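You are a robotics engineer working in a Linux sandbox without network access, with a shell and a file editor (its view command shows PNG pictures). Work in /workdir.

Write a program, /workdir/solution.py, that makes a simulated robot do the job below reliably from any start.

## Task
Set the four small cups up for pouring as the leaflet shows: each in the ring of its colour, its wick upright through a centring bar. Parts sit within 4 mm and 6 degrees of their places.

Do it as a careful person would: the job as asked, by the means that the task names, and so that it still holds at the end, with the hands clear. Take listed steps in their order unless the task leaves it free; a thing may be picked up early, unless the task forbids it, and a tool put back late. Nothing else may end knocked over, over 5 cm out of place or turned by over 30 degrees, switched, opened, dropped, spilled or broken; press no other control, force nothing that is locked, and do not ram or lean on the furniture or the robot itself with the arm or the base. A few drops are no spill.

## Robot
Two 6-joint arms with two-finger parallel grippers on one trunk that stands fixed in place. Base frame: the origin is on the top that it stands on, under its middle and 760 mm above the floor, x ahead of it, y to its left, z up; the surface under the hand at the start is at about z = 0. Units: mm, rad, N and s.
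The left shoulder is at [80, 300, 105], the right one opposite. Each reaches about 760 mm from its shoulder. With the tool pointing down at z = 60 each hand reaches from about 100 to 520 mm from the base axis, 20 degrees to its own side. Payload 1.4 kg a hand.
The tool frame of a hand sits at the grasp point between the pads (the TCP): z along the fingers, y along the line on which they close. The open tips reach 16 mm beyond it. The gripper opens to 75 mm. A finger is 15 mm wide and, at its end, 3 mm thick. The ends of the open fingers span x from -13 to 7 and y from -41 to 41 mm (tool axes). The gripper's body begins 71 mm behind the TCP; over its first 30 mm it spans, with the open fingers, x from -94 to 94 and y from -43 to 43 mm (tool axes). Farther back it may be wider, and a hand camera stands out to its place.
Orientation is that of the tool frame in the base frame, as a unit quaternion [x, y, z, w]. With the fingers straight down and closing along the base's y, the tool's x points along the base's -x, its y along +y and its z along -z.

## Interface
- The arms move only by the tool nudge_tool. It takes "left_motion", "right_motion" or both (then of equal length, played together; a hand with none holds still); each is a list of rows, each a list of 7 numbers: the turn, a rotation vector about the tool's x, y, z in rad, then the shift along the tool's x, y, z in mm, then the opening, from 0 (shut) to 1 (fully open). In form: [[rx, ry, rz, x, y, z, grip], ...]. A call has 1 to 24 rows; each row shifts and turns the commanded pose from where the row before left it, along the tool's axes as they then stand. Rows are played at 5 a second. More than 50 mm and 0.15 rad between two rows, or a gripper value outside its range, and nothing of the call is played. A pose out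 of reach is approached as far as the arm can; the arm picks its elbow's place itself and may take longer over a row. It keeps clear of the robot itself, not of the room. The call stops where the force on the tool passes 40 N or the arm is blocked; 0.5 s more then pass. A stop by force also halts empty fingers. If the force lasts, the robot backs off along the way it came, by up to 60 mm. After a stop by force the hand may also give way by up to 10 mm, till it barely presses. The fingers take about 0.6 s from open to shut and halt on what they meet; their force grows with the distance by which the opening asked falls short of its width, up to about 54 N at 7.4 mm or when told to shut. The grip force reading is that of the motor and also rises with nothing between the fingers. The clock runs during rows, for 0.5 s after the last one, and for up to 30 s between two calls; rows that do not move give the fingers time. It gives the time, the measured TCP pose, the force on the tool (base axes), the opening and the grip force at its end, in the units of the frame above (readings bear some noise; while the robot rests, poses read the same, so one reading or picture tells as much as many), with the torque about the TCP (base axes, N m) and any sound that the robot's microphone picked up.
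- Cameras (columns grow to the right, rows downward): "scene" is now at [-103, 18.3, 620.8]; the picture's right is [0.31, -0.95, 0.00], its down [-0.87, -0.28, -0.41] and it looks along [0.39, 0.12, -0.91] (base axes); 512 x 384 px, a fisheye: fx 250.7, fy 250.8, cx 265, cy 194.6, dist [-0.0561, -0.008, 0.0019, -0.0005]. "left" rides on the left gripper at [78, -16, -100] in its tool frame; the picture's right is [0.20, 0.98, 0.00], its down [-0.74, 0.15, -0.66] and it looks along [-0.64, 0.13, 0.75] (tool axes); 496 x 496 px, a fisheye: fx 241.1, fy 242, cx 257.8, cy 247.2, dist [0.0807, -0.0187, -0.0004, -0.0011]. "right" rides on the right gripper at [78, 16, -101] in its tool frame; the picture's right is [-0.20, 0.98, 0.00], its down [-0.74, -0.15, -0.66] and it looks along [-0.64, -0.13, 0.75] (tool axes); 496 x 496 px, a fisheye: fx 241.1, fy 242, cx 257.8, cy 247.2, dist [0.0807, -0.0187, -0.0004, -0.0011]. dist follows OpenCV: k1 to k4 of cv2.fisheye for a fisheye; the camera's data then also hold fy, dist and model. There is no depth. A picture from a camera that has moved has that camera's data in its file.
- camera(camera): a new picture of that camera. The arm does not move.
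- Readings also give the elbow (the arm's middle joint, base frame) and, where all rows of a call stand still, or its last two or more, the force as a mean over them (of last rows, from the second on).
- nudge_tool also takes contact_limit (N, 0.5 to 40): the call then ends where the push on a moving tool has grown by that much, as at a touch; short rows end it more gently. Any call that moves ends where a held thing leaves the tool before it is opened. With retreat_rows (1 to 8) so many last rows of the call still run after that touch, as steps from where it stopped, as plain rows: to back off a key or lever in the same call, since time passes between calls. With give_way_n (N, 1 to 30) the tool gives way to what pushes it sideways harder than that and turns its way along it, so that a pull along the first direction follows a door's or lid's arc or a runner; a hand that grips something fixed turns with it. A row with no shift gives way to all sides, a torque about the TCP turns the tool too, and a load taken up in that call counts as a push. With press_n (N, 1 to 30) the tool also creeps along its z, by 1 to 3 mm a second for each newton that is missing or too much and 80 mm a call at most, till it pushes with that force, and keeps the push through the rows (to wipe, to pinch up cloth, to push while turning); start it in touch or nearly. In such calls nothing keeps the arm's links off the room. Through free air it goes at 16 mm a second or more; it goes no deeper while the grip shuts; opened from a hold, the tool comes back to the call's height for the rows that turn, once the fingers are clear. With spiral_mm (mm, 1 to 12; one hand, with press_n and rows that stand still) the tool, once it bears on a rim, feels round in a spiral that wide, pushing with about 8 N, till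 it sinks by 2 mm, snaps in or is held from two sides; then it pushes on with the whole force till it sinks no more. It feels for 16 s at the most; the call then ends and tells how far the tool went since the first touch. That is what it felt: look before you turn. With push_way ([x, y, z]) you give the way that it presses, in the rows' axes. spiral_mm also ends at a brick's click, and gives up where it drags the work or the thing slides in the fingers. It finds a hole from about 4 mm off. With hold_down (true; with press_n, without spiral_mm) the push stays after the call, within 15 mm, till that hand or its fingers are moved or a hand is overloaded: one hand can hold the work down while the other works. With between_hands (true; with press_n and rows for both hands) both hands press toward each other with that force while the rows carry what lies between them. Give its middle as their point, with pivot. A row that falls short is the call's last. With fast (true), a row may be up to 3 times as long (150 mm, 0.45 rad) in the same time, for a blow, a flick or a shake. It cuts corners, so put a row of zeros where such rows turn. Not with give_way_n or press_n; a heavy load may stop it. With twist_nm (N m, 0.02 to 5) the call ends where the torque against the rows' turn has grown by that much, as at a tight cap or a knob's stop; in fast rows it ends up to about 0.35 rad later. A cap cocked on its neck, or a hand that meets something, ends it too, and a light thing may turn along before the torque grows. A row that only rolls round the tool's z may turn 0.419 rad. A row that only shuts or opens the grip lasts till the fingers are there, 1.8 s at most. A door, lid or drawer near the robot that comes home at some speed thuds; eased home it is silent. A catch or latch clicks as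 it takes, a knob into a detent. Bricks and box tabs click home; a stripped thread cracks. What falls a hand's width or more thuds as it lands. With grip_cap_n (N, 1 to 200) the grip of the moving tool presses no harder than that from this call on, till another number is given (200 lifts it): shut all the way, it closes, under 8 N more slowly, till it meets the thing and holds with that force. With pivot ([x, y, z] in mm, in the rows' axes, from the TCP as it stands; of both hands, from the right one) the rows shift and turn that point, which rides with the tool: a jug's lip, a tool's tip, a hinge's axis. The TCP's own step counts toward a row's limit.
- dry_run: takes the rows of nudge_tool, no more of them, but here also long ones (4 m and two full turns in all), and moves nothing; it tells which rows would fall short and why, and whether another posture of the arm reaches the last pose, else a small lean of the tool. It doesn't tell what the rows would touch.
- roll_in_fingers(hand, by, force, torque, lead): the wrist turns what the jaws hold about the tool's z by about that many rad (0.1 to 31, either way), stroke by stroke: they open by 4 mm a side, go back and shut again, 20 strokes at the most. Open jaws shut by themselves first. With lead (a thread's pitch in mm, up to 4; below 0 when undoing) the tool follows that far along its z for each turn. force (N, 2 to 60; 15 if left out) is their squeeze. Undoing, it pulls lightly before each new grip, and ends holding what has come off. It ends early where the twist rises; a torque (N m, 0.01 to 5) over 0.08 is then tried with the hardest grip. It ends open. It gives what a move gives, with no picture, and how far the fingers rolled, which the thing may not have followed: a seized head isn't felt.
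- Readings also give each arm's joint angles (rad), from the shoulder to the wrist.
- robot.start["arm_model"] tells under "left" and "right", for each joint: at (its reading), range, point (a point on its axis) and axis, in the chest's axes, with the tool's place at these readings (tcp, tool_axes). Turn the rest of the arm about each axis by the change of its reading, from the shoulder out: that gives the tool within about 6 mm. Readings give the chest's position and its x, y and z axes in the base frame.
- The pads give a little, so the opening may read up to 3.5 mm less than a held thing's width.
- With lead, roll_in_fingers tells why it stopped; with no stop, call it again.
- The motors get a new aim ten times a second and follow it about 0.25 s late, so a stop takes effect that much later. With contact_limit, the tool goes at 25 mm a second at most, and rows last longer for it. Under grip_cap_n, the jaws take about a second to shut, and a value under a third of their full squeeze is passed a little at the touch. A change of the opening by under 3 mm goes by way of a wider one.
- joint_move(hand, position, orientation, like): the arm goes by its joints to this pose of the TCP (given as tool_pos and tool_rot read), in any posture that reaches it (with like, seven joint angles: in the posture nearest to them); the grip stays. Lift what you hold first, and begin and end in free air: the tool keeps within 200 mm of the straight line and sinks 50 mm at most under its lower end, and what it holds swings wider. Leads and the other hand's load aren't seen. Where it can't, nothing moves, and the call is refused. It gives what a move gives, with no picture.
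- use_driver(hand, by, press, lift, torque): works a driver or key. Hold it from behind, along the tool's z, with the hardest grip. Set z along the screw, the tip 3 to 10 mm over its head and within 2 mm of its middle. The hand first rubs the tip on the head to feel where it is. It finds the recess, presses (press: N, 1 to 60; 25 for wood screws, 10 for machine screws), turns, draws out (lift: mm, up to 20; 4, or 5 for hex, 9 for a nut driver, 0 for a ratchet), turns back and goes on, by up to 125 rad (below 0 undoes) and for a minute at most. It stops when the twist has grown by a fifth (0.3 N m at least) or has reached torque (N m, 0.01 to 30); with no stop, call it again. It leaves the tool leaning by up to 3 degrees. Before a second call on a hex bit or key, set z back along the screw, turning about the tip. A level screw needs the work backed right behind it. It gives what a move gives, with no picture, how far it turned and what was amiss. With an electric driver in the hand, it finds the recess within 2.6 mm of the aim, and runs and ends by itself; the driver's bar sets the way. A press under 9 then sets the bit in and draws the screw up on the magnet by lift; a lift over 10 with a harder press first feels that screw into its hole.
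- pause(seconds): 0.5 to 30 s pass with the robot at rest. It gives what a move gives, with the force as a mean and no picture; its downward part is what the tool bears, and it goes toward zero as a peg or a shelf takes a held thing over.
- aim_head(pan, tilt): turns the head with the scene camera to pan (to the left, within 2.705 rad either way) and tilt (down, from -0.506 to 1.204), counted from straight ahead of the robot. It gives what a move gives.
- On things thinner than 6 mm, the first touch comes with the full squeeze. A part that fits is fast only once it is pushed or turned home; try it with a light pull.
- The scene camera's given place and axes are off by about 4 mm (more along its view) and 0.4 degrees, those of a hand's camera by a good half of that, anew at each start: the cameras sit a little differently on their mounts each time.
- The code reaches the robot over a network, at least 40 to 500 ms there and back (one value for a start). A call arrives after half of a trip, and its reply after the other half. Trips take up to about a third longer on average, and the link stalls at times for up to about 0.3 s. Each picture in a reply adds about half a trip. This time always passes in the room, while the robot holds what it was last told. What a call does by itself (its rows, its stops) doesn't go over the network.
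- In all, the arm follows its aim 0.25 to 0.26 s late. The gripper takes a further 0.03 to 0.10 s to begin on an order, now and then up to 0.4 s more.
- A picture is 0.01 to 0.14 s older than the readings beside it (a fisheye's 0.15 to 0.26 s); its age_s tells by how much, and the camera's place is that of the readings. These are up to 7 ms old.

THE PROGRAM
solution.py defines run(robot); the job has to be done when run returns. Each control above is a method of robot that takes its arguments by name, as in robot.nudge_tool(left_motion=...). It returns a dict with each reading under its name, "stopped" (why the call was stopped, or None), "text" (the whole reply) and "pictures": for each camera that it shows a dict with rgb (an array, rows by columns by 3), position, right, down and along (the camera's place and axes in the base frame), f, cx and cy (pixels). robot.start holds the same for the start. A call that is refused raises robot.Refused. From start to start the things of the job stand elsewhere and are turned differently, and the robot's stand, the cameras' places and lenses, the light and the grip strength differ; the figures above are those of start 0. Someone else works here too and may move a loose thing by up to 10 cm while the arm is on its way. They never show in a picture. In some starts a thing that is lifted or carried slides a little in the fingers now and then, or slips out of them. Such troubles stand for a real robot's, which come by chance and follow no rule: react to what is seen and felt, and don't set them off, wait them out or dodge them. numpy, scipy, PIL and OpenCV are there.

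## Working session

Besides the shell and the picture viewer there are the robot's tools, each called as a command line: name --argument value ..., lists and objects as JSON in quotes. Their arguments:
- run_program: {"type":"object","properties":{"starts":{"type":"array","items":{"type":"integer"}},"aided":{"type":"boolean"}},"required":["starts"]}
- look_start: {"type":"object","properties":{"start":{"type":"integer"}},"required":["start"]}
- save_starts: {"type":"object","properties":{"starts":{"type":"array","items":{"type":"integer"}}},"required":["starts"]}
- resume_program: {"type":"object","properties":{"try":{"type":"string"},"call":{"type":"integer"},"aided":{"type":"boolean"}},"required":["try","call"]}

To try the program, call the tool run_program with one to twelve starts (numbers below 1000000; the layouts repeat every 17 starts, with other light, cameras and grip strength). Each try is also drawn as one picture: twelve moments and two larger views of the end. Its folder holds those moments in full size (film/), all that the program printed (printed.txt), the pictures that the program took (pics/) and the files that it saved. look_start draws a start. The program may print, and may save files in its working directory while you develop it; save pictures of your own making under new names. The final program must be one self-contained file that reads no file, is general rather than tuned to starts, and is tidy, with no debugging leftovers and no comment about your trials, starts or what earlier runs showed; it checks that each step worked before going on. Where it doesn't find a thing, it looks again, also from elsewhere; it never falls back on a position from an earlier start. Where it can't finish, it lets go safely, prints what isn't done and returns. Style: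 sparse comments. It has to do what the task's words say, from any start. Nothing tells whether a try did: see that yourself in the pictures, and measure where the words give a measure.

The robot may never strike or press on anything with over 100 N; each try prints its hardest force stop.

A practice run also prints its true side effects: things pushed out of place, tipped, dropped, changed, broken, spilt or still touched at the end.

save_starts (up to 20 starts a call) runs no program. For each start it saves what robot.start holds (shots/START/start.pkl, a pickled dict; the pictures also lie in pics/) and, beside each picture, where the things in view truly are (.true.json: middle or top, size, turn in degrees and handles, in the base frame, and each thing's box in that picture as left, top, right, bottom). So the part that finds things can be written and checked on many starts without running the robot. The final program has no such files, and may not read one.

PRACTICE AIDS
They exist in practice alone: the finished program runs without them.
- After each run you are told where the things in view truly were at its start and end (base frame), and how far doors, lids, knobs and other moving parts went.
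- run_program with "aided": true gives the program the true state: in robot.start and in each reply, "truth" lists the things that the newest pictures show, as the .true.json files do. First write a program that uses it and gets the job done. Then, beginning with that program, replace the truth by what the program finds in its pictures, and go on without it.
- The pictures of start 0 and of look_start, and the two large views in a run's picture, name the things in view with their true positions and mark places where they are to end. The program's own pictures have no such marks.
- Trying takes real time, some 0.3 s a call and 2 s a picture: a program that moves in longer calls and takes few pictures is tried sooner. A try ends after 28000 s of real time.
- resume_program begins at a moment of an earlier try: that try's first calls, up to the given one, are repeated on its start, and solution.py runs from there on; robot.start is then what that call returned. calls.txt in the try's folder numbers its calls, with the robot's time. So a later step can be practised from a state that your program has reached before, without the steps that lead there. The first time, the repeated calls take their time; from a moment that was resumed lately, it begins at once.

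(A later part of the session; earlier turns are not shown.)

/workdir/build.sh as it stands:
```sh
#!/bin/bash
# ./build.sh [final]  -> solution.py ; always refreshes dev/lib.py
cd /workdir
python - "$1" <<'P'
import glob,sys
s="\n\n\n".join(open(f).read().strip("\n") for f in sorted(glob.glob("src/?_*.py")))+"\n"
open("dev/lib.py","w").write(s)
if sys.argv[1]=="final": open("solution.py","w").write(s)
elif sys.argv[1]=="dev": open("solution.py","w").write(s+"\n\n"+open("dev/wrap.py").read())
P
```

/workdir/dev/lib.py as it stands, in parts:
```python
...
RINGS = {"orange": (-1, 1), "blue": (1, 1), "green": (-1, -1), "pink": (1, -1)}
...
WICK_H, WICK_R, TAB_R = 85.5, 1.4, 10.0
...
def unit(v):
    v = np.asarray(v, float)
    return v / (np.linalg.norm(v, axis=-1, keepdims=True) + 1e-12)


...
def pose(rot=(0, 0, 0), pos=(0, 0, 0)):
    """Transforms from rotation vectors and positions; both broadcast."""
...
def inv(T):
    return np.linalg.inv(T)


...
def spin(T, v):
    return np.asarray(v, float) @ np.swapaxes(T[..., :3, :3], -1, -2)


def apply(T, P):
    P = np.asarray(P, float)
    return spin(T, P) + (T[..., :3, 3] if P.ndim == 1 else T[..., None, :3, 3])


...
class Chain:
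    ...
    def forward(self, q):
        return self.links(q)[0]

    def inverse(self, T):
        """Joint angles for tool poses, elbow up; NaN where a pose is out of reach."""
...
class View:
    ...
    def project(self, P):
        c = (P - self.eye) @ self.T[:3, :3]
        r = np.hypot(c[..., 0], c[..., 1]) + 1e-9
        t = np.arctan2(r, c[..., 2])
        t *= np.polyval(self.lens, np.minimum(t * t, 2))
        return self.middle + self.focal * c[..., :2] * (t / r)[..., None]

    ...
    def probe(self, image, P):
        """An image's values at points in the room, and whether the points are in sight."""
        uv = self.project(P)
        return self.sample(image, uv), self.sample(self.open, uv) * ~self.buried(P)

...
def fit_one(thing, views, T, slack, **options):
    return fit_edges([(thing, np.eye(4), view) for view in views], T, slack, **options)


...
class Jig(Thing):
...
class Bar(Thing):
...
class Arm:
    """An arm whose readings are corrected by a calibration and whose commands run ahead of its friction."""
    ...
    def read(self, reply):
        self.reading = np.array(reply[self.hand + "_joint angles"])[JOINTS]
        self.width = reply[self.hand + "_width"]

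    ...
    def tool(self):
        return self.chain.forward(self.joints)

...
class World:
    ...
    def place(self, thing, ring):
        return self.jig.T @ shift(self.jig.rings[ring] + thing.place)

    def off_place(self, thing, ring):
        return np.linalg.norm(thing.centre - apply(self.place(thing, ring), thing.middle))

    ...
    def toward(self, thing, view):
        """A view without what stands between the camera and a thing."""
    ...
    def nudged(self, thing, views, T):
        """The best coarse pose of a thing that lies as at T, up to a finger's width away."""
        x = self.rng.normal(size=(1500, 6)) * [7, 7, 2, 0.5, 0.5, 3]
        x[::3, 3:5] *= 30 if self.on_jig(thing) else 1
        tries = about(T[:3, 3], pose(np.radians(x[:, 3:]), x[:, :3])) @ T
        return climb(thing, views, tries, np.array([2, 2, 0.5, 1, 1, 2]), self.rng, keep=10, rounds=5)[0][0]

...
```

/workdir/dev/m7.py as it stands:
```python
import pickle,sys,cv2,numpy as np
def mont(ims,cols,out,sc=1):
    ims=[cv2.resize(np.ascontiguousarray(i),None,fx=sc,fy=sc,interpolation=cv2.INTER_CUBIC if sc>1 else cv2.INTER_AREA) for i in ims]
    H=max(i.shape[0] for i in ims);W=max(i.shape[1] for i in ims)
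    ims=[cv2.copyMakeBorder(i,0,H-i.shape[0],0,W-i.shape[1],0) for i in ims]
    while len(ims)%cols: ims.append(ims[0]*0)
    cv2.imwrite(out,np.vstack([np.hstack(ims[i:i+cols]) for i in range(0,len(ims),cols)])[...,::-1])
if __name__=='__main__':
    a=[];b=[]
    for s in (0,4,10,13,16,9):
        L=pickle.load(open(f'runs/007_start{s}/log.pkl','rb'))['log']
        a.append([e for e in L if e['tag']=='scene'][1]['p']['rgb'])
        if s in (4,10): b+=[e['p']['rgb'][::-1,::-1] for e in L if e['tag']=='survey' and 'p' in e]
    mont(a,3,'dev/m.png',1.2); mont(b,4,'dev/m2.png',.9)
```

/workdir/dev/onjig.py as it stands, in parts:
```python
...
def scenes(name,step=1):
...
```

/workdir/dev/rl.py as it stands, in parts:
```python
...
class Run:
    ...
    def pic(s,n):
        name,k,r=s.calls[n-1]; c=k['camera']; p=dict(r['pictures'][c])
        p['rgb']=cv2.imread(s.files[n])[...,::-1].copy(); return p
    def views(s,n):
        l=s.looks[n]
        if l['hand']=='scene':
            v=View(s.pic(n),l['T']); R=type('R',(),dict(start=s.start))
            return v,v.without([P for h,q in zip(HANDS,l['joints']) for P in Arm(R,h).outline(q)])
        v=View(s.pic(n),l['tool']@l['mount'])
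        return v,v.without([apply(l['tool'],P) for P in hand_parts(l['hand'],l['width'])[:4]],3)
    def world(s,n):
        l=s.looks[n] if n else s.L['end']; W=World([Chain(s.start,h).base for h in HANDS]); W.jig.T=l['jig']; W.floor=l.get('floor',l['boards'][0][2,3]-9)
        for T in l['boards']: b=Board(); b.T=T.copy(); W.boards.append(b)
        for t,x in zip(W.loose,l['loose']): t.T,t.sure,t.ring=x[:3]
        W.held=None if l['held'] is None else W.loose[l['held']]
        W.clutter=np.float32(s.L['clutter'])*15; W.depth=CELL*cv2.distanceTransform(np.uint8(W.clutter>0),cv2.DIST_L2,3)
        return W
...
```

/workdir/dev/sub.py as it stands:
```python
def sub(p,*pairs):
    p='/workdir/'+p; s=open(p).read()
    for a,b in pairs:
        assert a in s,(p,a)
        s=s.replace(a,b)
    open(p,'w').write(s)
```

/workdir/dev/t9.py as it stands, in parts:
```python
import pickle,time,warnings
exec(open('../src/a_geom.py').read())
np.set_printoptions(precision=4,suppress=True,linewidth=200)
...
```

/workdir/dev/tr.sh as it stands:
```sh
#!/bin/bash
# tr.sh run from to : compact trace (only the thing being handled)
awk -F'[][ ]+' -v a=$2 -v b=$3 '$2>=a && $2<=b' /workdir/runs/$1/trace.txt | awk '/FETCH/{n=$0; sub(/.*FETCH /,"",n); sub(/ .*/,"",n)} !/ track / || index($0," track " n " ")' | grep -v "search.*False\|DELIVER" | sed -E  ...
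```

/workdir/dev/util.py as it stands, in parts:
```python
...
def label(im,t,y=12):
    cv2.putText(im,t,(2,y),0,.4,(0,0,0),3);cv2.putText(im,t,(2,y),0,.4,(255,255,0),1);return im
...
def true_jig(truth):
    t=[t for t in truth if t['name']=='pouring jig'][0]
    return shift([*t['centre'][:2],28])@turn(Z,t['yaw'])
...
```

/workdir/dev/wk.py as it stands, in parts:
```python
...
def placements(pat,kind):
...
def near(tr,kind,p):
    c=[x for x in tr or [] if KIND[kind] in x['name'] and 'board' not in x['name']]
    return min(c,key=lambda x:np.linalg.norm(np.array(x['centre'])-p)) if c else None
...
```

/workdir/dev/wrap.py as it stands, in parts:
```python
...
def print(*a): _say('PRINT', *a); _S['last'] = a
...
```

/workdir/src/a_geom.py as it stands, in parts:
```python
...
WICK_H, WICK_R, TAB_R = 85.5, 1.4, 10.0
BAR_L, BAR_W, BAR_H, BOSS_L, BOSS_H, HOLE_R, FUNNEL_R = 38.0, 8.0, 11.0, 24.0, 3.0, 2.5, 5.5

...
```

```bash
cd /workdir/dev; cat > x30.py <<'E'
from wk import *
kind=sys.argv[2]; R=[]
for p in placements(sys.argv[1],kind):
    r=p['r']; l=r.looks[p['ap']]; eye=(l['tool']@l['mount'])[:3,3]; foot=(l['tool']@l['seat'])[:3,3]
    s=unit(foot-eye); fw=unit(s*[1,1,0]); B=np.array([fw,np.cross(Z,fw),Z])
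    arm=Arm(type('R',(),dict(start=r.start)),l['hand']); arm.errors=l['errors']; arm.reading=l['reading']; arm.command=l['command']
    mid={'bar':Bar,'wick':Wick,'cup':Cup}[kind].middle
    seat=l['seat']; rows=[]; cmd=arm.chain.forward(l['command'])
    for n in range(p['ap'],p['rel']):
        name,k,rep=r.calls[n-1]
        if name=='nudge_tool':
            for row in k[l['hand']+'_motion']: cmd=cmd@pose(row[:3],row[3:6])
            arm.command=arm.chain.inverse(cmd); arm.read(rep)
        c=apply(arm.tool@seat,mid); t=near(rep.get('truth'),kind,c)
        if t: rows.append(np.r_[B@(t['centre']-c),t['centre'][2],t['tilt']])
    rows=np.array(rows)
    if len(rows)<3 or rows[-1,4]>6: continue
    hi=rows[rows[:,3]>rows[0,3]-6]; lo=rows[rows[:,3]<rows[0,3]-12]
    if len(lo): R.append(np.r_[hi[-1,:3]-rows[0,:3],lo[0,:3]-rows[0,:3],lo[-1,:3]-rows[0,:3]])
R=np.array(R); print(len(R),R.mean(0),R.std(0),sep='\n')
E
for k in bar wick cup; do python x30.py '017*' $k; done; cat onjig.py | head -50
```

```text
46
[ -0.1  -0.1  -0.2  -0.6  -0.3   0.2  -0.5  -0.1   0.1]
[  0.9   0.7   0.6   0.7   0.9   0.9   0.7   0.9   0.8]
53
[ -0.0   0.1  -0.0   0.1  -0.6   0.2  -0.0  -0.6   0.2]
[  0.8   0.8   0.7   0.9   1.0   0.7   0.9   1.0   0.8]
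46
[ -0.4  -0.0   0.1  -0.1   0.1   0.2  -0.2   0.1   0.3]
[  0.7   0.8   0.9   0.8   0.9   0.9   0.8   1.0   0.9]
"""tracking of things that sit on the jig, against truth. usage: onjig.py kind runs..."""
from rl import *
from multiprocessing import Pool
def true_T(x,th):
    return shift(np.array(x['centre'],float))@turn(Z,x['yaw'])@shift(-(th.middle if not isinstance(th,Bar) else 5.5*Z))
def scenes(name,step=1):
    r=Run(name)
    for n,l in list(r.looks.items())[::step]:
        if l['hand']=='scene' or n<40 or not l['truth'] or not any(t['name']=='pouring jig' for t in l['truth']): continue
        W=r.world(n)
        eye=(l['tool']@l['mount'])[:3,3]
        if np.linalg.norm(eye-W.jig.centre)>330: continue
        TJ=true_jig(l['truth']); refs=[]
        for x in l['truth']:
            K=NAMES.get(x['name'])
            if not K or x['tilt']>4: continue
            c=apply(inv(TJ),np.array(x['centre'],float))
            ring=min(RINGS,key=lambda k:np.linalg.norm(Jig.rings[k][:2]-c[:2]))
            if np.linalg.norm(Jig.rings[ring][:2]-c[:2])>9 or abs(x['centre'][2]-{Cup:41,Wick:57,Bar:75}[K])>1: continue
            L=[t for t in W.loose if type(t) is K and t.T is not None and t is not W.held and (K is not Cup or t.colour==ring)]
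            if not L: continue
            th=min(L,key=lambda t:np.linalg.norm(t.centre-W.place(t,ring)[:3,3]-t.middle))
            if np.linalg.norm(th.centre-W.place(th,ring)[:3,3]-th.middle)>25: continue
            th.T=W.place(th,ring); th.ring=ring; th.sure=True; refs.append((th,ring,inv(TJ)@true_T(x,th)))
        if not refs: continue
        whole,v=r.views(n)
        if W.held: v=v.without([apply(l['tool']@l['seat'],W.held.hull)],3)
        if not W.track_jig(v): continue
        yield r,n,W,v,refs
def job(a):
    kind,name=a; out=[]
    for r,n,W,v,refs in scenes(name):
        for th,ring,T in refs:
            if type(th).__name__!=kind or np.linalg.norm(th.centre-v.eye)>290: continue
            vv=W.toward(th,v); T0=th.T
            if vv.probe('pale',th.outline[th.outline[:,2]>th.centre[2]])[1].mean()<0.7: continue
            fits=[]; rf=W.refine; W.refine=lambda *a:fits.append(rf(*a)) or fits[-1]
            ok=W.track(th,v); del W.refine; f=max(fits,key=lambda f:f.support)
            F=inv(W.jig.T)@(th.T if ok else f.T); e=apply(F,th.middle)-apply(T,th.middle); th.T=T0
            out.append((name,n,ring,ok,f.support,f.seen,e,angle(F[:3,2],Z),angle(v.eye-th.centre,Z),(heading(F[:3,0])-heading(T[:3,0])+90)%180-90,W.jig.T@F))
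    return out
if __name__=='__main__':
    kind=sys.argv[1]; names=[os.path.basename(d) for p in sys.argv[2:] for d in sorted(glob.glob('/workdir/runs/'+p))]
    res=Pool(2).map(job,[(kind,n) for n in names],1); pickle.dump(res,open('onjig.pkl','wb'))
    for name,o in zip(names,res):
        if not o: continue
        s=np.array([x[4] for x in o]); e=np.array([x[6] for x in o]); d=np.linalg.norm(e[:,:2],axis=1); t=np.array([x[7] for x in o])
        print(f'{name:13s} n{len(o):3d} fail {sum(not x[3] for x in o):2d} sup {np.percentile(s,[0,10,50])} xy {np.percentile(d,[50,90,100])} z {np.percentile(e[:,2],[0,50,100])} tilt {np.percentile(t,[90,100])}')
```

```bash
cd /workdir/dev; cat > x31.py <<'E'
from onjig import *
import lib
np.set_printoptions(precision=2,suppress=True,linewidth=200)
SETS=[(38,8,11,24,3),(37.7,8,11,24,3),(37.4,8,11,24,3),(38,7.8,11,24,3),(37.7,7.8,11,24,3),(37.7,7.8,10.8,23.8,3.2),(37.5,7.6,10.7,23.8,3.3),(38,8,10.5,24,3),(38,8,11.5,24,3),(37.5,7.5,11,24,3),(37.5,8,11,24,3)]
def setdims(L,W,H,BL,BH):
    lib.BAR_L,lib.BAR_W,lib.BAR_H,lib.BOSS_L,lib.BOSS_H=L,W,H,BL,BH
    Bar.profile=np.array([[-L,0,H],[L,0,H],[L,0,BH],[BL,0,BH],[BL,0,0],[-BL,0,0],[-BL,0,BH],[-L,0,BH]])
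def job(name):
    out=[]
    for r,n,W,v,refs in scenes(name,1):
        for th,ring,T in refs:
            if type(th) is not Bar or np.linalg.norm(th.centre-v.eye)>260 or abs(T[2,3]-41.5)>.6: continue
            vv=W.toward(th,v)
            if vv.probe('pale',th.outline)[1].mean()<0.9: continue
            T0=W.nudged(th,[vv],W.jig.T@T); row=[]
            for d in SETS:
                setdims(*d); f=fit_one(th,[vv],T0,np.array([8,8,8,.7,.7,4]),reaches=(4,3,2,2,2))
                e=apply(inv(W.jig.T)@f.T,th.middle)-apply(T,th.middle)+.5*Z
                fw=unit(spin(inv(W.jig.T),th.centre-v.eye)*[1,1,0])
                row.append((f.support,e[2],e@fw,np.linalg.norm(th.centre-v.eye)))
            setdims(*SETS[0]); out.append(row)
    return out
R=np.array(sum(Pool(2).map(job,['017_start%d'%k for k in (0,2,3,6,7,9,10,14)],1),[])); R=R[R[:,0,0]>.5]; print(R.shape,R[:,0,3].mean())
for d,x in zip(SETS,np.swapaxes(R,0,1)): print(d,'sup %.3f z %.2f +- %.2f f %.2f +- %.2f'%(x[:,0].mean(),np.median(x[:,1]),x[:,1].std(),np.median(x[:,2]),x[:,2].std()))
E
time python x31.py
```

```text
(143, 11, 4) 203.31509571413284
(38, 8, 11, 24, 3) sup 0.630 z -2.67 +- 1.75 f 1.81 +- 2.55
(37.7, 8, 11, 24, 3) sup 0.622 z -2.17 +- 1.75 f 1.46 +- 2.52
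(37.4, 8, 11, 24, 3) sup 0.614 z -1.66 +- 1.85 f 1.28 +- 2.60
(38, 7.8, 11, 24, 3) sup 0.635 z -1.50 +- 1.85 f 0.83 +- 2.37
(37.7, 7.8, 11, 24, 3) sup 0.633 z -0.90 +- 1.82 f 0.32 +- 2.31
(37.7, 7.8, 10.8, 23.8, 3.2) sup 0.636 z -0.32 +- 1.79 f -0.04 +- 2.18
(37.5, 7.6, 10.7, 23.8, 3.3) sup 0.628 z 1.65 +- 1.95 f -1.30 +- 2.11
(38, 8, 10.5, 24, 3) sup 0.633 z -1.50 +- 1.69 f 1.19 +- 2.26
(38, 8, 11.5, 24, 3) sup 0.616 z -3.86 +- 1.88 f 2.67 +- 2.84
(37.5, 7.5, 11, 24, 3) sup 0.617 z 1.14 +- 2.30 f -1.19 +- 2.29
(37.5, 8, 11, 24, 3) sup 0.616 z -1.83 +- 1.81 f 1.39 +- 2.58
real	4m18.893s
user	7m39.736s
sys	0m12.170s
```

```bash
cd /workdir/dev; python - <<'E'
from sub import sub
sub('src/a_geom.py',("= 38.0, 8.0, 11.0, 24.0, 3.0, 2.5, 5.5","= 37.8, 7.8, 10.7, 23.9, 3.1, 2.5, 5.5"))
E
./tr.sh 017_start6 402 420 190; python x17.py 2>&1 | tail -3; cat x17.py
```

```text
[403 841] aimed [-0.3 -0.3 -0.4]
[407 846] aimed [-1.6 0.2 3.9]
[408 849] grip 0 w 15.6 f 11.5
[410 851] feel sup 0.68 0.73 0.70 0.74 w 15.6 seat [13.4 -0.5 20.6] z [0.3 -0.5 -100. ] at [409.5 -425.4 35.9] tilt 0 yaw -83 | err [3.5 -9.4 -4.1] tt 0
[413 860] feel sup 0.60 0.71 0.72 0.68 w 15.6 seat [12.7 -0.7 21.6] z [1.3 0.5 -100. ] at [266.4 -117.1 163.2] tilt 9 yaw 95 | err [9.4 0.9 -3.8] tt 8
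[413 860] jig True sup 0.65 seen 0.52 at [225.7 -166.6 27. ] tilt 1 yaw -85 | err [9.7 -1.6 -1. ] tt 0
[415 862] feel sup 0.64 0.66 0.69 0.73 w 15.6 seat [13.1 -0.5 20.9] z [0.3 -0.9 -100. ] at [267.9 -114. 113.6] tilt 1 yaw 96 | err [8.9 -1. -2.4] tt 1
[415 862] jig True sup 0.61 seen 0.50 at [225.4 -167.4 27.1] tilt 1 yaw -85 | err [9.4 -2.4 -0.9] tt 0
[415 862] approached right c0.3 [266.3 -104.2 89.9] lean 1 j6 91 j7 -44 m0.30 final=True
[418 866] aimed [0.4 1.7 -0.4]
    r=Run('017_start'+sys.argv[1]); a,b=map(int,sys.argv[2:4]); h=r.looks[a]['hand']; l=r.looks[a]; K=Chain(r.start,h)
                      ~~~~~~~~^^^
IndexError: list index out of range
from rl import *
np.set_printoptions(precision=1,suppress=True,linewidth=200)
r=Run('017_start'+sys.argv[1]); a,b=map(int,sys.argv[2:4]); h=r.looks[a]['hand']; l=r.looks[a]; K=Chain(r.start,h)
for n in range(a,b+1):
    name,k,rep=r.calls[n-1]; tr=rep.get('truth') or []
    p=np.array(rep.get(h+'_tool_pos',[0,0,0])); w=[x for x in tr if 'waxed' in x['name']]
    print(n,name,len(k.get(h+'_motion',[])),p,'F',np.array(rep.get(h+'_ft_force',0)),'w',rep.get(h+'_width'),[ (x['centre'],x['tilt']) for x in w if np.linalg.norm(np.array(x['centre'][:2])-p[:2])<50])
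```

```bash
cd /workdir/dev; ./tr.sh 017_start4 340 560 150 | grep -v "jig True\|aimed\|grip\|feel\|level" | cut -c1-165
```

```text
[342 845] judge bar0 True green 1 in jig [2.6 -0.6 -0.1] sup 0.48 seen 1.00
[342 845] => ring green in jig [-44.3 -47.6 40.9]
[342 845] FETCH bar2 -> orange right c9.9 [337.5 -548.3 24.4] lean 16 j6 81 j7 -32 m0.70 at [338.1 -548.4 6.1] tilt 90 yaw -9 | err [15.1 5.6 -1.9] tt
[345 877] track bar2 True sup 0.73 seen 1.00 at [338.1 -551.1 5.5] tilt 84 yaw -6 | err [15.1 2.9 -2.5] tt 90
[347 880] track bar2 True sup 0.57 seen 1.00 at [337.3 -549.3 7.1] tilt 90 yaw -5 | err [14.3 4.7 -0.9] tt 90
[349 883] track bar2 True sup 0.65 seen 1.00 at [336.7 -550.4 7.9] tilt 85 yaw -6 | err [13.7 3.6 -0.1] tt 90
[349 883] approached right c10.6 [338.2 -549.1 25.7] lean 10 j6 89 j7 -33 m0.62
[363 911] approached right c8.2 [324.9 32.9 40.2] lean 56 j6 146 j7 4 m0.49
[369 924] track bar2 True sup 0.47 seen 1.00 at [344. 21.1 24.2] tilt 0 yaw 60 | err [4. 10.1 7.2] tt 90
[369 924] => ring None in jig [-216.7 115.7 -12.5]
[369 924] FETCH bar2 -> orange right c0.3 [349.6 30.9 36.7] lean 5 j6 89 j7 -10 m0.25 at [344. 21.1 24.2] tilt 0 yaw 60 | err [4. 10.1 7.2] tt 90
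[371 930] track bar2 False sup 0.39 seen 1.00 at [344. 21.1 24.2] tilt 0 yaw 60 | err [4. 10.1 7.2] tt 90
[371 930] search bar2 True at [346.2 19.5 19.6] tilt 84 yaw 60 | err [6.2 8.5 2.6] tt 90
[373 955] track bar2 True sup 0.70 seen 1.00 at [346.3 21.6 18.4] tilt 80 yaw 61 | err [6.3 10.6 1.4] tt 90
[373 955] approached right c9.8 [343.9 23.9 36. ] lean 15 j6 99 j7 -9 m0.51
[383 975] approached right c10.0 [331.8 33.4 36.2] lean 57 j6 147 j7 4 m0.48
[390 989] track bar2 True sup 0.74 seen 0.94 at [337.3 29.1 20.1] tilt 0 yaw 56 | err [4.3 9.1 5.1] tt 0
[390 989] => ring None in jig [-225.2 109.8 -16.6]
[390 989] FETCH bar2 -> orange right c0.3 [343.6 38.4 32.8] lean 5 j6 89 j7 -6 m0.27 at [337.3 29.1 20.1] tilt 0 yaw 56 | err [4.3 9.1 5.1] tt 0
[392 995] track bar2 True sup 0.81 seen 1.00 at [337.6 30.3 14.7] tilt 0 yaw 56 | err [4.6 10.3 -0.3] tt 0
[394 998] track bar2 True sup 0.80 seen 1.00 at [336.4 29.8 17.7] tilt 5 yaw 56 | err [3.4 9.8 2.7] tt 0
[394 998] approached right c0.7 [341.7 39.3 30.7] lean 8 j6 93 j7 -5 m0.35
[408 1023] approached right c0.3 [290.7 -142.3 89. ] lean 6 j6 85 j7 -56 m0.33 final=True
[416 1038] track bar2 True sup 0.63 seen 1.00 at [291.2 -154.9 74.3] tilt 0 yaw -85 | err [6.2 8.1 -2.7] tt 3
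[416 1038] judge bar2 False orange 1 in jig [-0.4 0.4 -2. ] sup 0.28 seen 1.00
[419 1047] track bar2 True sup 0.49 seen 1.00 at [292.8 -156.4 77.2] tilt 1 yaw -85 | err [7.8 6.6 0.2] tt 3
[419 1047] judge bar2 False orange 2 in jig [0.7 0.1 1.3] sup 0.32 seen 0.86
[422 1056] track bar2 True sup 0.49 seen 1.00 at [293.1 -155.8 77. ] tilt 1 yaw -84 | err [8.1 7.2 -0. ] tt 3
[422 1056] judge bar2 False orange 3 in jig [1.1 0.8 0.4] sup 0.32 seen 0.63
[422 1056] => ring orange in jig [-45.8 47.8 41.4]
[422 1056] FETCH wick1 -> None right c4.2 [292. -156.3 106.6] lean 8 j6 89 j7 -3 m0.33 at [291.3 -156.3 58.5] tilt 1 yaw -85 | err [7.3 6.7 1.5] tt 0
[426 1070] approached right c4.2 [291.8 -156.4 105.8] lean 7 j6 89 j7 -3 m0.33
[435 1090] approached right c3.0 [294.2 -437. 99. ] lean 7 j6 90 j7 -1 m0.36
[446 1108] track wick1 False sup 0.39 seen 1.00 at [293.8 -436.4 51.8] tilt 0 yaw 0 | err [12.8 4.6 -0.2] tt 0
[446 1108] search wick1 True at [291.6 -434.9 51.6] tilt 0 yaw -73 | err [10.6 6.1 -0.4] tt 0
[446 1108] => ring None in jig [231.7 21.2 -20.7]
[446 1108] FETCH bar2 -> None right c4.0 [291.7 -145.3 88.9] lean 9 j6 82 j7 -59 m0.35 at [292.9 -156.1 76.2] tilt 1 yaw -84 | err [101.9 13.9 -0.8] t
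[448 1129] track bar2 False sup 0.18 seen 1.00 at [292.4 -156.2 76.4] tilt 0 yaw -84 | err [101.4 13.8 -0.6] tt 3
[448 1129] search bar2 True at [279. -441. 16.] tilt 0 yaw 30 | err [0. 0. 0.] tt 0
[451 1141] track bar2 True sup 0.71 seen 1.00 at [288.9 -435.6 14.5] tilt 0 yaw 31 | err [9.9 5.4 -1.5] tt 0
[453 1144] track bar2 True sup 0.64 seen 1.00 at [289.2 -435.3 14.4] tilt 0 yaw 31 | err [10.2 5.7 -1.6] tt 0
[453 1144] approached right c5.5 [261.9 -452. 27.3] lean 10 j6 80 j7 95 m0.37
[464 1168] approached right c3.5 [312.7 9.8 32.8] lean 9 j6 81 j7 71 m0.32
[473 1183] track bar2 True sup 0.79 seen 1.00 at [282.6 23. 16.8] tilt 1 yaw -30 | err [0.6 6. 1.8] tt 0
[473 1183] => ring None in jig [-224.7 53.9 -19.7]
[473 1183] FETCH wick1 -> orange right c0.4 [292.2 -435.9 88.1] lean 5 j6 90 j7 -2 m0.36 at [290.9 -435.7 50. ] tilt 1 yaw -73 | err [9.9 7.3 -2. ] tt
[475 1189] track wick1 True sup 0.66 seen 1.00 at [292.4 -438.7 50.1] tilt 1 yaw -73 | err [11.4 4.3 -1.9] tt 0
[477 1192] track wick1 True sup 0.63 seen 1.00 at [292.2 -436.7 51.5] tilt 1 yaw -72 | err [11.2 6.3 -0.5] tt 0
[477 1192] approached right c0.4 [293.3 -436.7 89.7] lean 5 j6 90 j7 -3 m0.36
[487 1212] approached right c0.3 [293.3 -154.2 96.5] lean 5 j6 90 j7 -3 m0.32 final=True
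[495 1227] judge wick1 False None 1 in jig [-0. 0. 0.] sup 0.70 seen 0.54
[497 1232] track wick1 True sup 0.50 seen 0.94 at [291. -157.8 57. ] tilt 0 yaw -85 | err [6. 5.2 0. ] tt 0
[497 1232] judge wick1 True orange 2 in jig [1.6 -0. -0.1] sup 0.50 seen 0.94
[497 1232] => ring orange in jig [-45.6 46.7 -14.1]
[497 1232] FETCH bar3 -> orange right c1.3 [512. -500.7 20.6] lean 25 j6 103 j7 29 m0.70 at [506.9 -493.8 7.2] tilt 0 yaw -53 | err [12.9 10.2 1.2] tt
[501 1247] track bar3 True sup 0.67 seen 1.00 at [506.1 -497.8 6. ] tilt 1 yaw -54 | err [12.1 6.2 -0. ] tt 0
[503 1250] track bar3 True sup 0.52 seen 1.00 at [506.3 -497.3 6.2] tilt 1 yaw -55 | err [12.3 6.7 0.2] tt 0
[503 1250] approached right c1.5 [511.2 -504.1 19.8] lean 26 j6 104 j7 30 m0.70
[515 1275] approached right c0.5 [290.7 -145. 90.6] lean 25 j6 67 j7 -65 m0.45 final=True
[523 1290] track bar3 True sup 0.60 seen 1.00 at [291.8 -155.3 73.6] tilt 0 yaw -84 | err [7.8 10.7 -3.4] tt 3
[523 1290] judge bar3 True orange 1 in jig [0.7 -0.2 -2.5] sup 0.56 seen 0.69
[523 1290] => ring orange in jig [-46.2 46.7 38.5]
[523 1290] FETCH bar1 -> blue right c0.4 [81.7 -525.5 18.4] lean 5 j6 92 j7 -24 m0.51 at [75.2 -516.3 5. ] tilt 0 yaw -55 | err [7.2 -2.3 -1. ] tt 0
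[526 1299] track bar1 True sup 0.84 seen 1.00 at [78. -515.1 6.4] tilt 0 yaw -54 | err [10. -1.1 0.4] tt 0
[528 1302] track bar1 True sup 0.73 seen 1.00 at [78.3 -516. 2.7] tilt 0 yaw -54 | err [10.3 -2. -3.3] tt 0
[528 1302] approached right c0.4 [84.9 -525.1 16.1] lean 5 j6 92 j7 -23 m0.52
[541 1329] approached right c0.5 [298.1 -238.4 90.7] lean 5 j6 95 j7 -67 m0.29 final=True
[551 1348] track bar1 False sup 0.27 seen 1.00 at [298.8 -250.9 76.3] tilt 0 yaw -85 | err [7.8 -9.9 23.3] tt 100
[551 1348] judge bar1 False None 1 in jig [0. -0. 0.] sup 0.27 seen 1.00
[553 1354] track bar1 False sup 0.26 seen 1.00 at [299.8 -251.3 76.3] tilt 0 yaw -85 | err [8.8 -10.3 23.3] tt 100
[553 1354] judge bar1 False None 2 in jig [0. -0. 0.] sup 0.26 seen 1.00
[555 1360] track bar1 False sup 0.17 seen 1.00 at [299.6 -250.1 75.7] tilt 0 yaw -85 | err [8.6 -9.1 22.7] tt 100
[555 1360] judge bar1 False None 3 in jig [0. -0. 0.] sup 0.17 seen 1.00
[555 1360] => ring None in jig [47. 47. 41.]
[555 1360] EXPLORE ['bar1']
[557 1364] search bar1 True at [300.1 -234.3 51.2] tilt 101 yaw 77 | err [9.1 6.7 -1.8] tt 100
[557 1364] FETCH bar2 -> pink right c1.3 [295.7 20.2 26.9] lean 5 j6 95 j7 79 m0.39 at [285.8 25.8 14.3] tilt 0 yaw -30 | err [3.8 8.8 -0.7] tt 0
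[559 1399] track bar2 True sup 0.78 seen 1.00 at [287. 21.9 13.3] tilt 0 yaw -30 | err [5. 4.9 -1.7] tt 0
```

```bash
cd /workdir/dev; ./../build.sh; cat util.py | sed -n 1,60p | cut -c1-200; cat > zoom.py <<'E'
"""zoom.py run ring n n.. : crops round a ring's top"""
from rl import *
r=Run(sys.argv[1]); ims=[]
for n in map(int,sys.argv[3:]):
    W=r.world(n); v,_=r.views(n); P=apply(W.jig.T,Jig.rings[sys.argv[2]]+45*Z); u,w=np.int32(v.project(P)); h=int(52*v.focal[0]/np.linalg.norm(P-v.eye))
    im=np.pad(r.pic(n)['rgb'],((200,200),(200,200),(0,0)))[w+200-h:w+200+h,u+200-h:u+200+h][::-1,::-1]
    ims.append(label(cv2.resize(im,(360,360),interpolation=cv2.INTER_CUBIC),str(n),20))
mont(ims,min(len(ims),3),'/workdir/dev/m.png',1)
E
rm -f m.png; python zoom.py 017_start4 orange 416 419 422
```

```text
from lib import *
import lib,pickle,glob,time,sys
from m7 import mont
np.set_printoptions(precision=2,suppress=True,linewidth=200)
def camT(p): return from_axes([p['right'],p['down'],p['along']],p['position'])
def toolT(r,h): return pose(Rotation.from_quat(r[h+'_tool_rot']).as_rotvec(),r[h+'_tool_pos'])
def handview(p,r,h,T=None,width=None):
    v=View(p,camT(p)); t=toolT(r,h)
    v=v.without([apply(t,P) for P in hand_parts(h,r[h+'_width'] if width is None else width)[:4]],4)
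    if T is not None: v.T=T
    return v
def draw(view,things,sc=2,im=None,found=False):
    if im is None: im=cv2.resize(np.uint8(np.clip(view.rgb*(0.6+0.4*view.open[...,None]),0,255)),None,fx=sc,fy=sc,interpolation=cv2.INTER_CUBIC)
    for th,T in things:
        for P,al,out,cue,w in th.edges(apply(inv(T),view.eye)):
            if not len(P): continue
            for u in view.project(apply(T,P)):
                cv2.circle(im,tuple(np.int32(np.round(((u+.5)*sc-.5)*8))),5,(255,0,0),-1,cv2.LINE_AA,3)
    return im
def crop(view,th,T,size=300,pad=1.25):
    uv=view.project(apply(T,th.hull)); c=(uv.min(0)+uv.max(0))/2; r=np.ptp(uv,axis=0).max()/2*pad+4
    s=size/2/r; M=np.array([[s,0,size/2-s*c[0]],[0,s,size/2-s*c[1]]])
    im=cv2.warpAffine(np.uint8(np.clip(view.rgb*(0.7+0.3*view.open[...,None]),0,255)),M,(size,size),flags=cv2.INTER_CUBIC)
    for P,al,out,cue,w in th.edges(apply(inv(T),view.eye)):
        if not len(P): continue
        for u in view.project(apply(T,P)):
            cv2.circle(im,tuple(np.int32(np.round(((u-c)*s+size/2)*8))),6,(255,0,0),-1,cv2.LINE_AA,3)
    return np.ascontiguousarray(im[::-1,::-1] if view.rgb.shape[0]==496 else im)
def label(im,t,y=12):
    cv2.putText(im,t,(2,y),0,.4,(0,0,0),3);cv2.putText(im,t,(2,y),0,.4,(255,255,0),1);return im
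rng=np.random.default_rng(0)
def jig_in(view,T0):
    J=Jig(); x=rng.normal(size=(3000,6))*[20,20,10,2,2,4]
    T,s=climb(J,[view],about(T0[:3,3],pose(np.radians(x[:,3:]),x[:,:3]))@T0,np.array([5,5,5,2,2,2]),rng,keep=20)
    return fit_one(J,[view],T[0],np.array([30,30,30,10,10,10])),s[0]
def true_jig(truth):
    t=[t for t in truth if t['name']=='pouring jig'][0]
    return shift([*t['centre'][:2],28])@turn(Z,t['yaw'])
def arms_outline(start,qs):
    out=[]
    class R: pass
    r=R(); r.start=start
    for h in HANDS:
        a=Arm(r,h); a.reading=a.command=qs[h]; out+=a.outline()
    return out
NAMES={'small casting cup':Cup,'short waxed wick':Wick,'wick centring bar':Bar}
def nearest(truth,th,T):
    c=apply(T,th.middle); L=[t for t in truth if NAMES.get(t['name']) is type(th)]
    if not L: return 999,None
    d=[np.linalg.norm(np.array(t['centre'])-c) for t in L]; i=int(np.argmin(d)); return d[i],L[i]
```

View /workdir/dev/m.png

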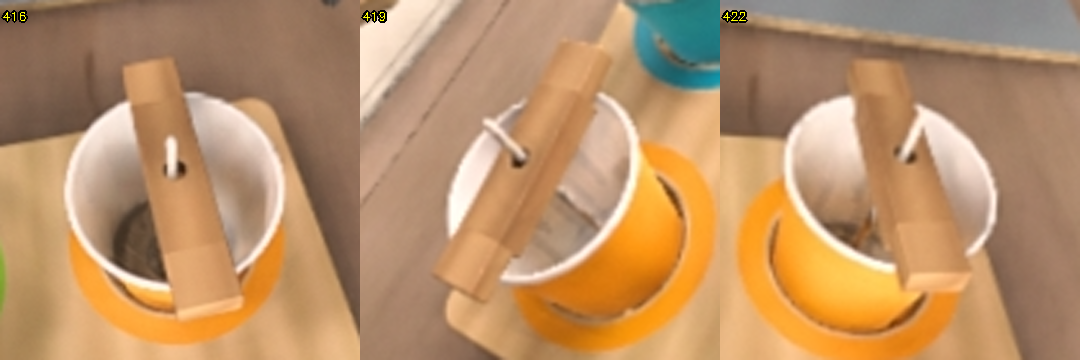

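```bash
cd /workdir/dev; cat > x32.py <<'E'
from wk import *
def show(s,a,b):
    r=Run(s); l=r.looks[a]; h=l['hand']
    jig=true_jig(l['truth']); W=r.world(a); foot=(l['tool']@l['seat'])
    ring=min(RINGS,key=lambda k:np.linalg.norm(apply(W.jig.T,Jig.rings[k])[:2]-foot[:2,3])); at=apply(jig,Jig.rings[ring]); at[2]=0
    wk=min(W.wicks,key=lambda w:W.off_place(w,ring)); print(s,ring,'est wick tip in jig',apply(inv(W.place(wk,ring)),apply(wk.T,WICK_H*Z)),'seat',l['seat'][:3,3])
    R=inv(jig)[:3,:3]
    for n in range(a,b+1):
        name,k,rep=r.calls[n-1]; tr=rep.get('truth') or []
        f=lambda kind:(lambda x:f"{R@(x['centre']-at)} t{x['tilt']:.0f}" if x else '-')(near(tr,kind,at+70*Z))
        print(n,name[:3],len(k.get(h+'_motion',[])),'F',np.array(rep.get(h+'_ft_force',[0,0,0])),'w',rep.get(h+'_width'),'bar',f('bar'),'wick',f('wick'),'cup',f('cup'))
show(sys.argv[1],int(sys.argv[2]),int(sys.argv[3]))
E
python x32.py 017_start6 415 428; python x32.py 017_start4 541 551; python x32.py 017_start15 326 340
```

```text
017_start6 orange est wick tip in jig [ -1.2  -2.3  85.3] seat [ 12.7  -0.7  21.6]
415 cam 0 F [0 0 0] w None bar [ -0.2   1.2 116.0] t1 wick [ -1.5  -1.7  57.0] t0 cup [ -0.2   1.2  41.0] t0
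416 nud 3 F [  3.7   2.5   0.9] w 15.6 bar [  0.7   0.1 119.0] t2 wick [ -1.5  -1.7  57.0] t0 cup [ -0.2   1.2  41.0] t0
417 nud 3 F [  3.0   3.5   1.2] w 15.6 bar [  3.5  -1.2 118.0] t1 wick [ -1.5  -1.7  57.0] t0 cup [ -0.2   1.2  41.0] t0
418 nud 3 F [  3.4   2.8   1.4] w 15.6 bar [  1.6  -1.0 117.0] t1 wick [ -1.5  -1.7  57.0] t0 cup [ -0.2   1.2  41.0] t0
419 nud 10 F [ -0.2   1.5   6.2] w 15.6 bar [  1.2  -4.0  97.0] t43 wick [  1.4  -3.0  56.0] t3 cup [ -0.2   1.2  40.0] t0
420 nud 4 F [ -0.6   2.1   7.8] w 15.6 bar [  0.5  -1.9  97.0] t45 wick [  0.5  -1.9  56.0] t0 cup [  0.8   1.1  39.0] t0
421 nud 3 F [ -1.0   2.6   7.2] w 15.6 bar [ -0.4  -0.8  97.0] t46 wick [  1.6  -1.0  56.0] t0 cup [  0.8   1.1  39.0] t0
422 nud 6 F [  0.0   1.0  -0.3] w 25.1 bar [  2.6  -1.1  77.0] t3 wick [  1.6  -1.0  57.0] t0 cup [  0.8   1.1  41.0] t0
423 nud 9 F [ -1.8  -3.2  -3.2] w 25.1 bar [  2.6  -1.1  77.0] t3 wick [  1.6  -1.0  57.0] t0 cup [  0.8   1.1  41.0] t0
424 nud 1 F [ -1.4  -3.3  -0.8] w 75.0 bar [  2.6  -1.1  77.0] t3 wick [  1.6  -1.0  57.0] t0 cup [  0.8   1.1  41.0] t0
425 cam 0 F [0 0 0] w None bar [  2.6  -1.1  77.0] t3 wick [  1.6  -1.0  57.0] t0 cup [  0.8   1.1  41.0] t0
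426 nud 16 F [  2.0   0.7   2.1] w 75.0 bar [  2.6  -1.1  77.0] t3 wick [  1.6  -1.0  57.0] t0 cup [  0.8   1.1  41.0] t0
427 cam 0 F [0 0 0] w None bar [  2.6  -1.1  77.0] t3 wick [  1.6  -1.0  57.0] t0 cup [  0.8   1.1  41.0] t0
428 nud 17 F [  0.6   2.1   2.0] w 75.0 bar [  2.6  -1.1  77.0] t3 wick [  1.6  -1.0  57.0] t0 cup [  0.8   1.1  41.0] t0
017_start4 blue est wick tip in jig [  0.7  -1.8  84.1] seat [ 10.1  -0.2  22.2]
541 cam 0 F [0 0 0] w None bar [  2.6   1.5 114.0] t2 wick [ -0.5  -1.4  57.0] t0 cup [ -0.4   0.6  41.0] t0
542 nud 4 F [  3.1   2.7   2.5] w 15.7 bar [  3.5  -0.6 119.0] t2 wick [ -0.5  -1.4  57.0] t0 cup [ -0.4   0.6  41.0] t0
543 nud 3 F [  1.5  -0.1   0.7] w 15.7 bar [  3.5  -0.6 119.0] t2 wick [ -0.5  -1.4  57.0] t0 cup [ -0.4   0.6  41.0] t0
544 nud 10 F [  0.7  -0.1   7.8] w 15.7 bar [  6.7   2.3  99.0] t45 wick [  5.6   1.3  57.0] t9 cup [ -0.4   0.6  41.0] t1
545 nud 4 F [ -0.4   0.3   7.0] w 15.7 bar [  6.7   2.3  99.0] t47 wick [  5.5   0.3  57.0] t9 cup [ -0.4   0.6  41.0] t0
546 nud 4 F [  0.2   0.1   8.1] w 15.7 bar [  5.7   2.3  98.0] t50 wick [  4.5   0.4  57.0] t9 cup [ -0.4   0.6  41.0] t0
547 nud 4 F [  0.0  -0.7   8.0] w 15.6 bar [  5.7   2.3  98.0] t51 wick [  4.5   0.4  57.0] t9 cup [ -0.4   0.6  41.0] t0
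548 nud 6 F [  0.2   0.7   1.5] w 24.5 bar [-16.5   0.5  53.0] t101 wick [ -0.5  -1.4  57.0] t1 cup [ -0.4   0.6  42.0] t1
549 nud 9 F [ -3.2  -1.8  -2.1] w 24.5 bar [-15.4   1.4  53.0] t100 wick [ -0.5  -1.4  57.0] t0 cup [ -0.4   0.6  41.0] t0
550 nud 1 F [ -2.3  -1.6  -1.7] w 74.7 bar [-15.4   1.4  53.0] t100 wick [ -0.5  -1.4  57.0] t0 cup [ -0.4   0.6  41.0] t0
551 cam 0 F [0 0 0] w None bar [-15.4   1.4  53.0] t100 wick [ -0.5  -1.4  57.0] t0 cup [ -0.4   0.6  41.0] t0
017_start15 orange est wick tip in jig [  0.6   0.3  84.7] seat [ 11.6  -0.0  19.5]
326 cam 0 F [0 0 0] w None bar [  0.8   1.8 109.0] t1 wick [  0.8   1.8  57.0] t0 cup [  0.8  -0.2  41.0] t0
327 nud 4 F [ -0.7  -0.6  -2.1] w 15.9 bar [  4.8  -1.3 118.0] t1 wick [  0.8   1.8  57.0] t0 cup [  0.8  -0.2  41.0] t0
328 nud 3 F [ -3.6  -2.7  -3.1] w 15.9 bar [  3.8  -0.2 115.0] t0 wick [  0.8   1.8  57.0] t0 cup [  0.8  -0.2  41.0] t0
329 nud 3 F [  3.6   3.8   2.2] w 15.9 bar [  2.8   0.8 116.0] t1 wick [  0.8   1.8  57.0] t0 cup [  0.8  -0.2  41.0] t0
330 nud 10 F [  0.2  -0.1   2.0] w 15.9 bar [  3.8  -1.2  77.0] t0 wick [  2.8   0.8  57.0] t2 cup [  0.8  -0.2  41.0] t0
331 nud 3 F [ -3.1  -3.2  -0.6] w 15.9 bar [  4.8  -1.3  77.0] t1 wick [  2.8   0.8  57.0] t2 cup [  0.8   0.8  41.0] t0
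332 nud 3 F [ -4.6  -3.7  -1.0] w 15.9 bar [  4.8  -0.3  77.0] t0 wick [  2.8   1.8  57.0] t3 cup [  0.8   0.8  41.0] t1
333 nud 3 F [  0.4  -0.2  -2.9] w 15.9 bar [  2.8   1.8  79.0] t1 wick [  0.8   1.8  57.0] t0 cup [  0.8   0.8  41.0] t0
334 nud 6 F [ -0.1   0.0  -3.0] w 24.4 bar [  1.8   0.8  76.0] t11 wick [  0.8   1.8  57.0] t1 cup [  0.8   0.8  41.0] t0
335 nud 9 F [ -2.4  -3.5  -2.9] w 24.4 bar [  1.8   0.8  76.0] t11 wick [  0.8   1.8  57.0] t1 cup [  0.8   0.8  41.0] t0
336 nud 1 F [ -2.7  -4.7  -3.2] w 74.6 bar [  1.8   0.8  76.0] t11 wick [  0.8   1.8  57.0] t1 cup [  0.8   0.8  41.0] t0
337 cam 0 F [0 0 0] w None bar [  1.8   0.8  76.0] t11 wick [  0.8   1.8  57.0] t1 cup [  0.8   0.8  41.0] t0
338 nud 18 F [  3.5   3.2   3.6] w 74.6 bar [  1.8   0.8  76.0] t11 wick [  0.8   1.8  57.0] t1 cup [  0.8   0.8  41.0] t0
339 cam 0 F [0 0 0] w None bar [  1.8   0.8  76.0] t11 wick [  0.8   1.8  57.0] t1 cup [  0.8   0.8  41.0] t0
340 nud 20 F [  0.9   3.0   1.6] w 74.6 bar [  1.8   0.8  76.0] t11 wick [  0.8   1.8  57.0] t1 cup [  0.8   0.8  41.0] t0
```

```bash
cd /workdir/dev; ./tr.sh 017_start15 318 384 150 | grep -v "jig True\|level" | cut -c1-150
```

```text
[319 679] aimed [-2.7 -1.6 4.1]
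[320 682] grip 0 w 15.9 f 13.1
[322 684] feel sup 0.62 0.46 0.62 0.61 w 15.9 seat [10.6 0.1 19.7] z [-0.2 -1.6 -100. ] at [353.6 -403.4 41.3] tilt 0 yaw 47 | err [-2.4 -9.4 -0.7] tt
[324 689] feel sup 0.72 0.59 0.61 0.73 w 15.9 seat [11.6 -0. 19.5] z [3.1 -1. -99.9] at [303.5 -107.2 168.6] tilt 9 yaw 91 | err [9.5 -5.2 0.6] tt 7
[326 691] feel sup 0.61 0.60 0.60 0.60 w 15.9 seat [11.6 -0.1 19.3] z [2.2 -0.4 -100. ] at [308. -110.6 109.4] tilt 1 yaw 89 | err [9. -6.6 0.4] tt 1
[326 691] approached right c0.3 [305.5 -100.2 92.3] lean 1 j6 90 j7 -45 m0.29 final=True
[329 696] aimed [1.1 0.5 -2.5]
[333 702] aimed [1.3 0.8 1.1]
[334 704] grip 19 w 24.4 f 0.0
[336 708] grip 75 w 74.6 f 0.0
[337 708] judge bar1 False None 1 in jig [2.9 -0.2 4.8] sup 0.66 seen 1.00
[339 714] judge bar1 False None 2 in jig [0.9 0.6 0.5] sup 0.59 seen 1.00
[341 720] judge bar1 False None 3 in jig [0.7 0.5 0.9] sup 0.59 seen 1.00
[341 720] => ring None in jig [-46. 48.9 42.1]
[343 726] judge bar1 False None 1 in jig [-0.5 2.5 -1.7] sup 0.64 seen 1.00
[345 731] judge bar1 False None 2 in jig [1.4 1. 0.2] sup 0.60 seen 1.00
[348 739] judge bar1 False None 3 in jig [1.4 0.9 0.5] sup 0.59 seen 1.00
[348 739] FETCH bar1 -> orange right c3.3 [304.4 -81.5 91.4] lean 15 j6 96 j7 -40 m0.57 at [306.8 -112.5 78.2] tilt 14 yaw -91 | err [8.8 -7.5 2.2] tt
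[350 742] track bar1 True sup 0.70 seen 1.00 at [307.1 -111.7 78. ] tilt 13 yaw -91 | err [9.1 -6.7 2. ] tt 11
[352 744] track bar1 True sup 0.66 seen 1.00 at [308. -111.1 77.3] tilt 12 yaw -91 | err [10. -6.1 1.3] tt 11
[354 747] track bar1 True sup 0.65 seen 1.00 at [307.1 -112. 78.3] tilt 12 yaw -91 | err [9.1 -7. 2.3] tt 11
[354 747] approached right c3.4 [305.3 -80.3 91.1] lean 12 j6 98 j7 -39 m0.46
[355 750] aimed [-0.9 -0. -0.6]
[359 758] aimed [0.9 -0.5 0.5]
[360 761] grip 0 w 17.2 f 11.2
[362 762] feel sup 0.57 0.54 0.55 0.55 w 17.2 seat [34.7 0.5 12.3] z [-9.4 -3.9 -99.5] at [302.1 -111.8 112.4] tilt 11 yaw 88 | err [7.1 -6.8 6.4] tt 
[364 765] feel sup 0.59 0.47 0.59 0.59 w 17.0 seat [34.6 0.5 12.3] z [-9.2 -4.1 -99.5] at [307.6 -111. 168.4] tilt 3 yaw 89 | err [7.6 -8. 7.4] tt 16
[366 768] feel sup 0.55 0.44 0.46 0.40 w 17.0 seat [34.7 0.6 12.4] z [-9.6 -4.2 -99.5] at [306.3 -111.3 118.1] tilt 2 yaw 89 | err [7.3 -8.3 6.1] tt 1
[366 768] approached right c0.4 [307. -78.6 89.6] lean 8 j6 87 j7 -43 m0.42 final=True
[369 772] aimed [-1. -0.1 0.5]
[373 779] aimed [4.8 4. 1.6]
[374 781] grip 20 w 25.0 f 0.2
[376 784] grip 75 w 74.9 f 0.0
[377 784] track bar1 False sup 0.16 seen 1.00 at [305.6 -110. 79.1] tilt 2 yaw -91 | err [101.6 -4. 4.1] tt 0
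[377 784] judge bar1 False None 1 in jig [0. -0. -0.] sup 0.16 seen 1.00
[380 792] track bar1 False sup 0.19 seen 1.00 at [304.5 -112. 77.6] tilt 2 yaw -91 | err [100.5 -6. 2.6] tt 0
[380 792] judge bar1 False None 2 in jig [0. 0. -0.] sup 0.19 seen 1.00
[383 800] track bar1 False sup 0.17 seen 1.00 at [305.7 -110.9 78.3] tilt 1 yaw -91 | err [101.7 -4.9 3.3] tt 0
[383 800] judge bar1 False None 3 in jig [0. -0. 0.] sup 0.17 seen 1.00
[383 800] => ring None in jig [-47. 47. 41.]
[383 800] EXPLORE ['bar1']
```

```bash
cd /workdir/dev; rm -f m.png; python zoom.py 017_start15 orange 337 339 354 362 366 377; python x32.py 017_start15 366 377 | cut -c1-150
```

```text
017_start15 orange est wick tip in jig [  0.6   0.3  84.7] seat [ 34.6   0.5  12.3]
366 cam 0 F [0 0 0] w None bar [ -0.2   1.8 112.0] t17 wick [ -2.2  -3.1  93.0] t17 cup [ -3.3  -8.1  78.0] t17
367 nud 3 F [  3.1   4.5   2.5] w 17.0 bar [  3.8   1.8 112.0] t16 wick [  1.8  -3.2  94.0] t17 cup [  0.7  -8.2  79.0] t17
368 nud 3 F [ -0.2  -2.2  -2.9] w 17.0 bar [  2.8   0.8 114.0] t16 wick [  0.7  -4.2  95.0] t17 cup [ -0.3  -9.2  81.0] t17
369 nud 3 F [ -0.7   0.5   2.1] w 17.0 bar [  2.8   0.8 113.0] t16 wick [  0.8  -3.2  95.0] t17 cup [ -0.3  -9.2  80.0] t17
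370 nud 10 F [  1.6   0.6   3.7] w 17.0 bar [ -2.0   8.9  85.0] t18 wick [ -1.1   4.8  70.0] t20 cup [  0.8  -2.2  55.0] t21
371 nud 4 F [  0.1   0.4   3.8] w 17.0 bar [ -2.0   8.9  83.0] t19 wick [ -1.1   5.8  70.0] t20 cup [  1.8  -2.2  54.0] t21
372 nud 4 F [  2.6   1.7   4.2] w 17.0 bar [ -3.1   6.9  83.0] t20 wick [ -1.1   4.8  70.0] t19 cup [  0.8  -3.2  54.0] t20
373 nud 3 F [  2.3   2.5   6.6] w 17.0 bar [ -2.1   5.9  82.0] t20 wick [ -1.1   3.8  70.0] t19 cup [  1.7  -4.2  53.0] t20
374 nud 6 F [ -0.2   0.7   3.3] w 25.0 bar [  0.9   2.8  88.0] t14 wick [  0.8  -0.2  73.0] t13 cup [  3.7  -7.2  57.0] t14
375 nud 9 F [ -2.6  -4.2  -2.9] w 25.0 bar [  1.2 -93.2  75.0] t0 wick [ -1.0  68.9  27.0] t123 cup [  4.0   9.8  48.0] t59
376 nud 1 F [ -2.8  -4.0  -2.1] w 74.9 bar [  1.2 -93.2  75.0] t0 wick [ -1.0  68.9  27.0] t123 cup [  4.0   9.8  48.0] t59
377 cam 0 F [0 0 0] w None bar [  1.2 -93.2  75.0] t0 wick [ -1.0  68.9  27.0] t123 cup [  4.0   9.8  48.0] t59
```

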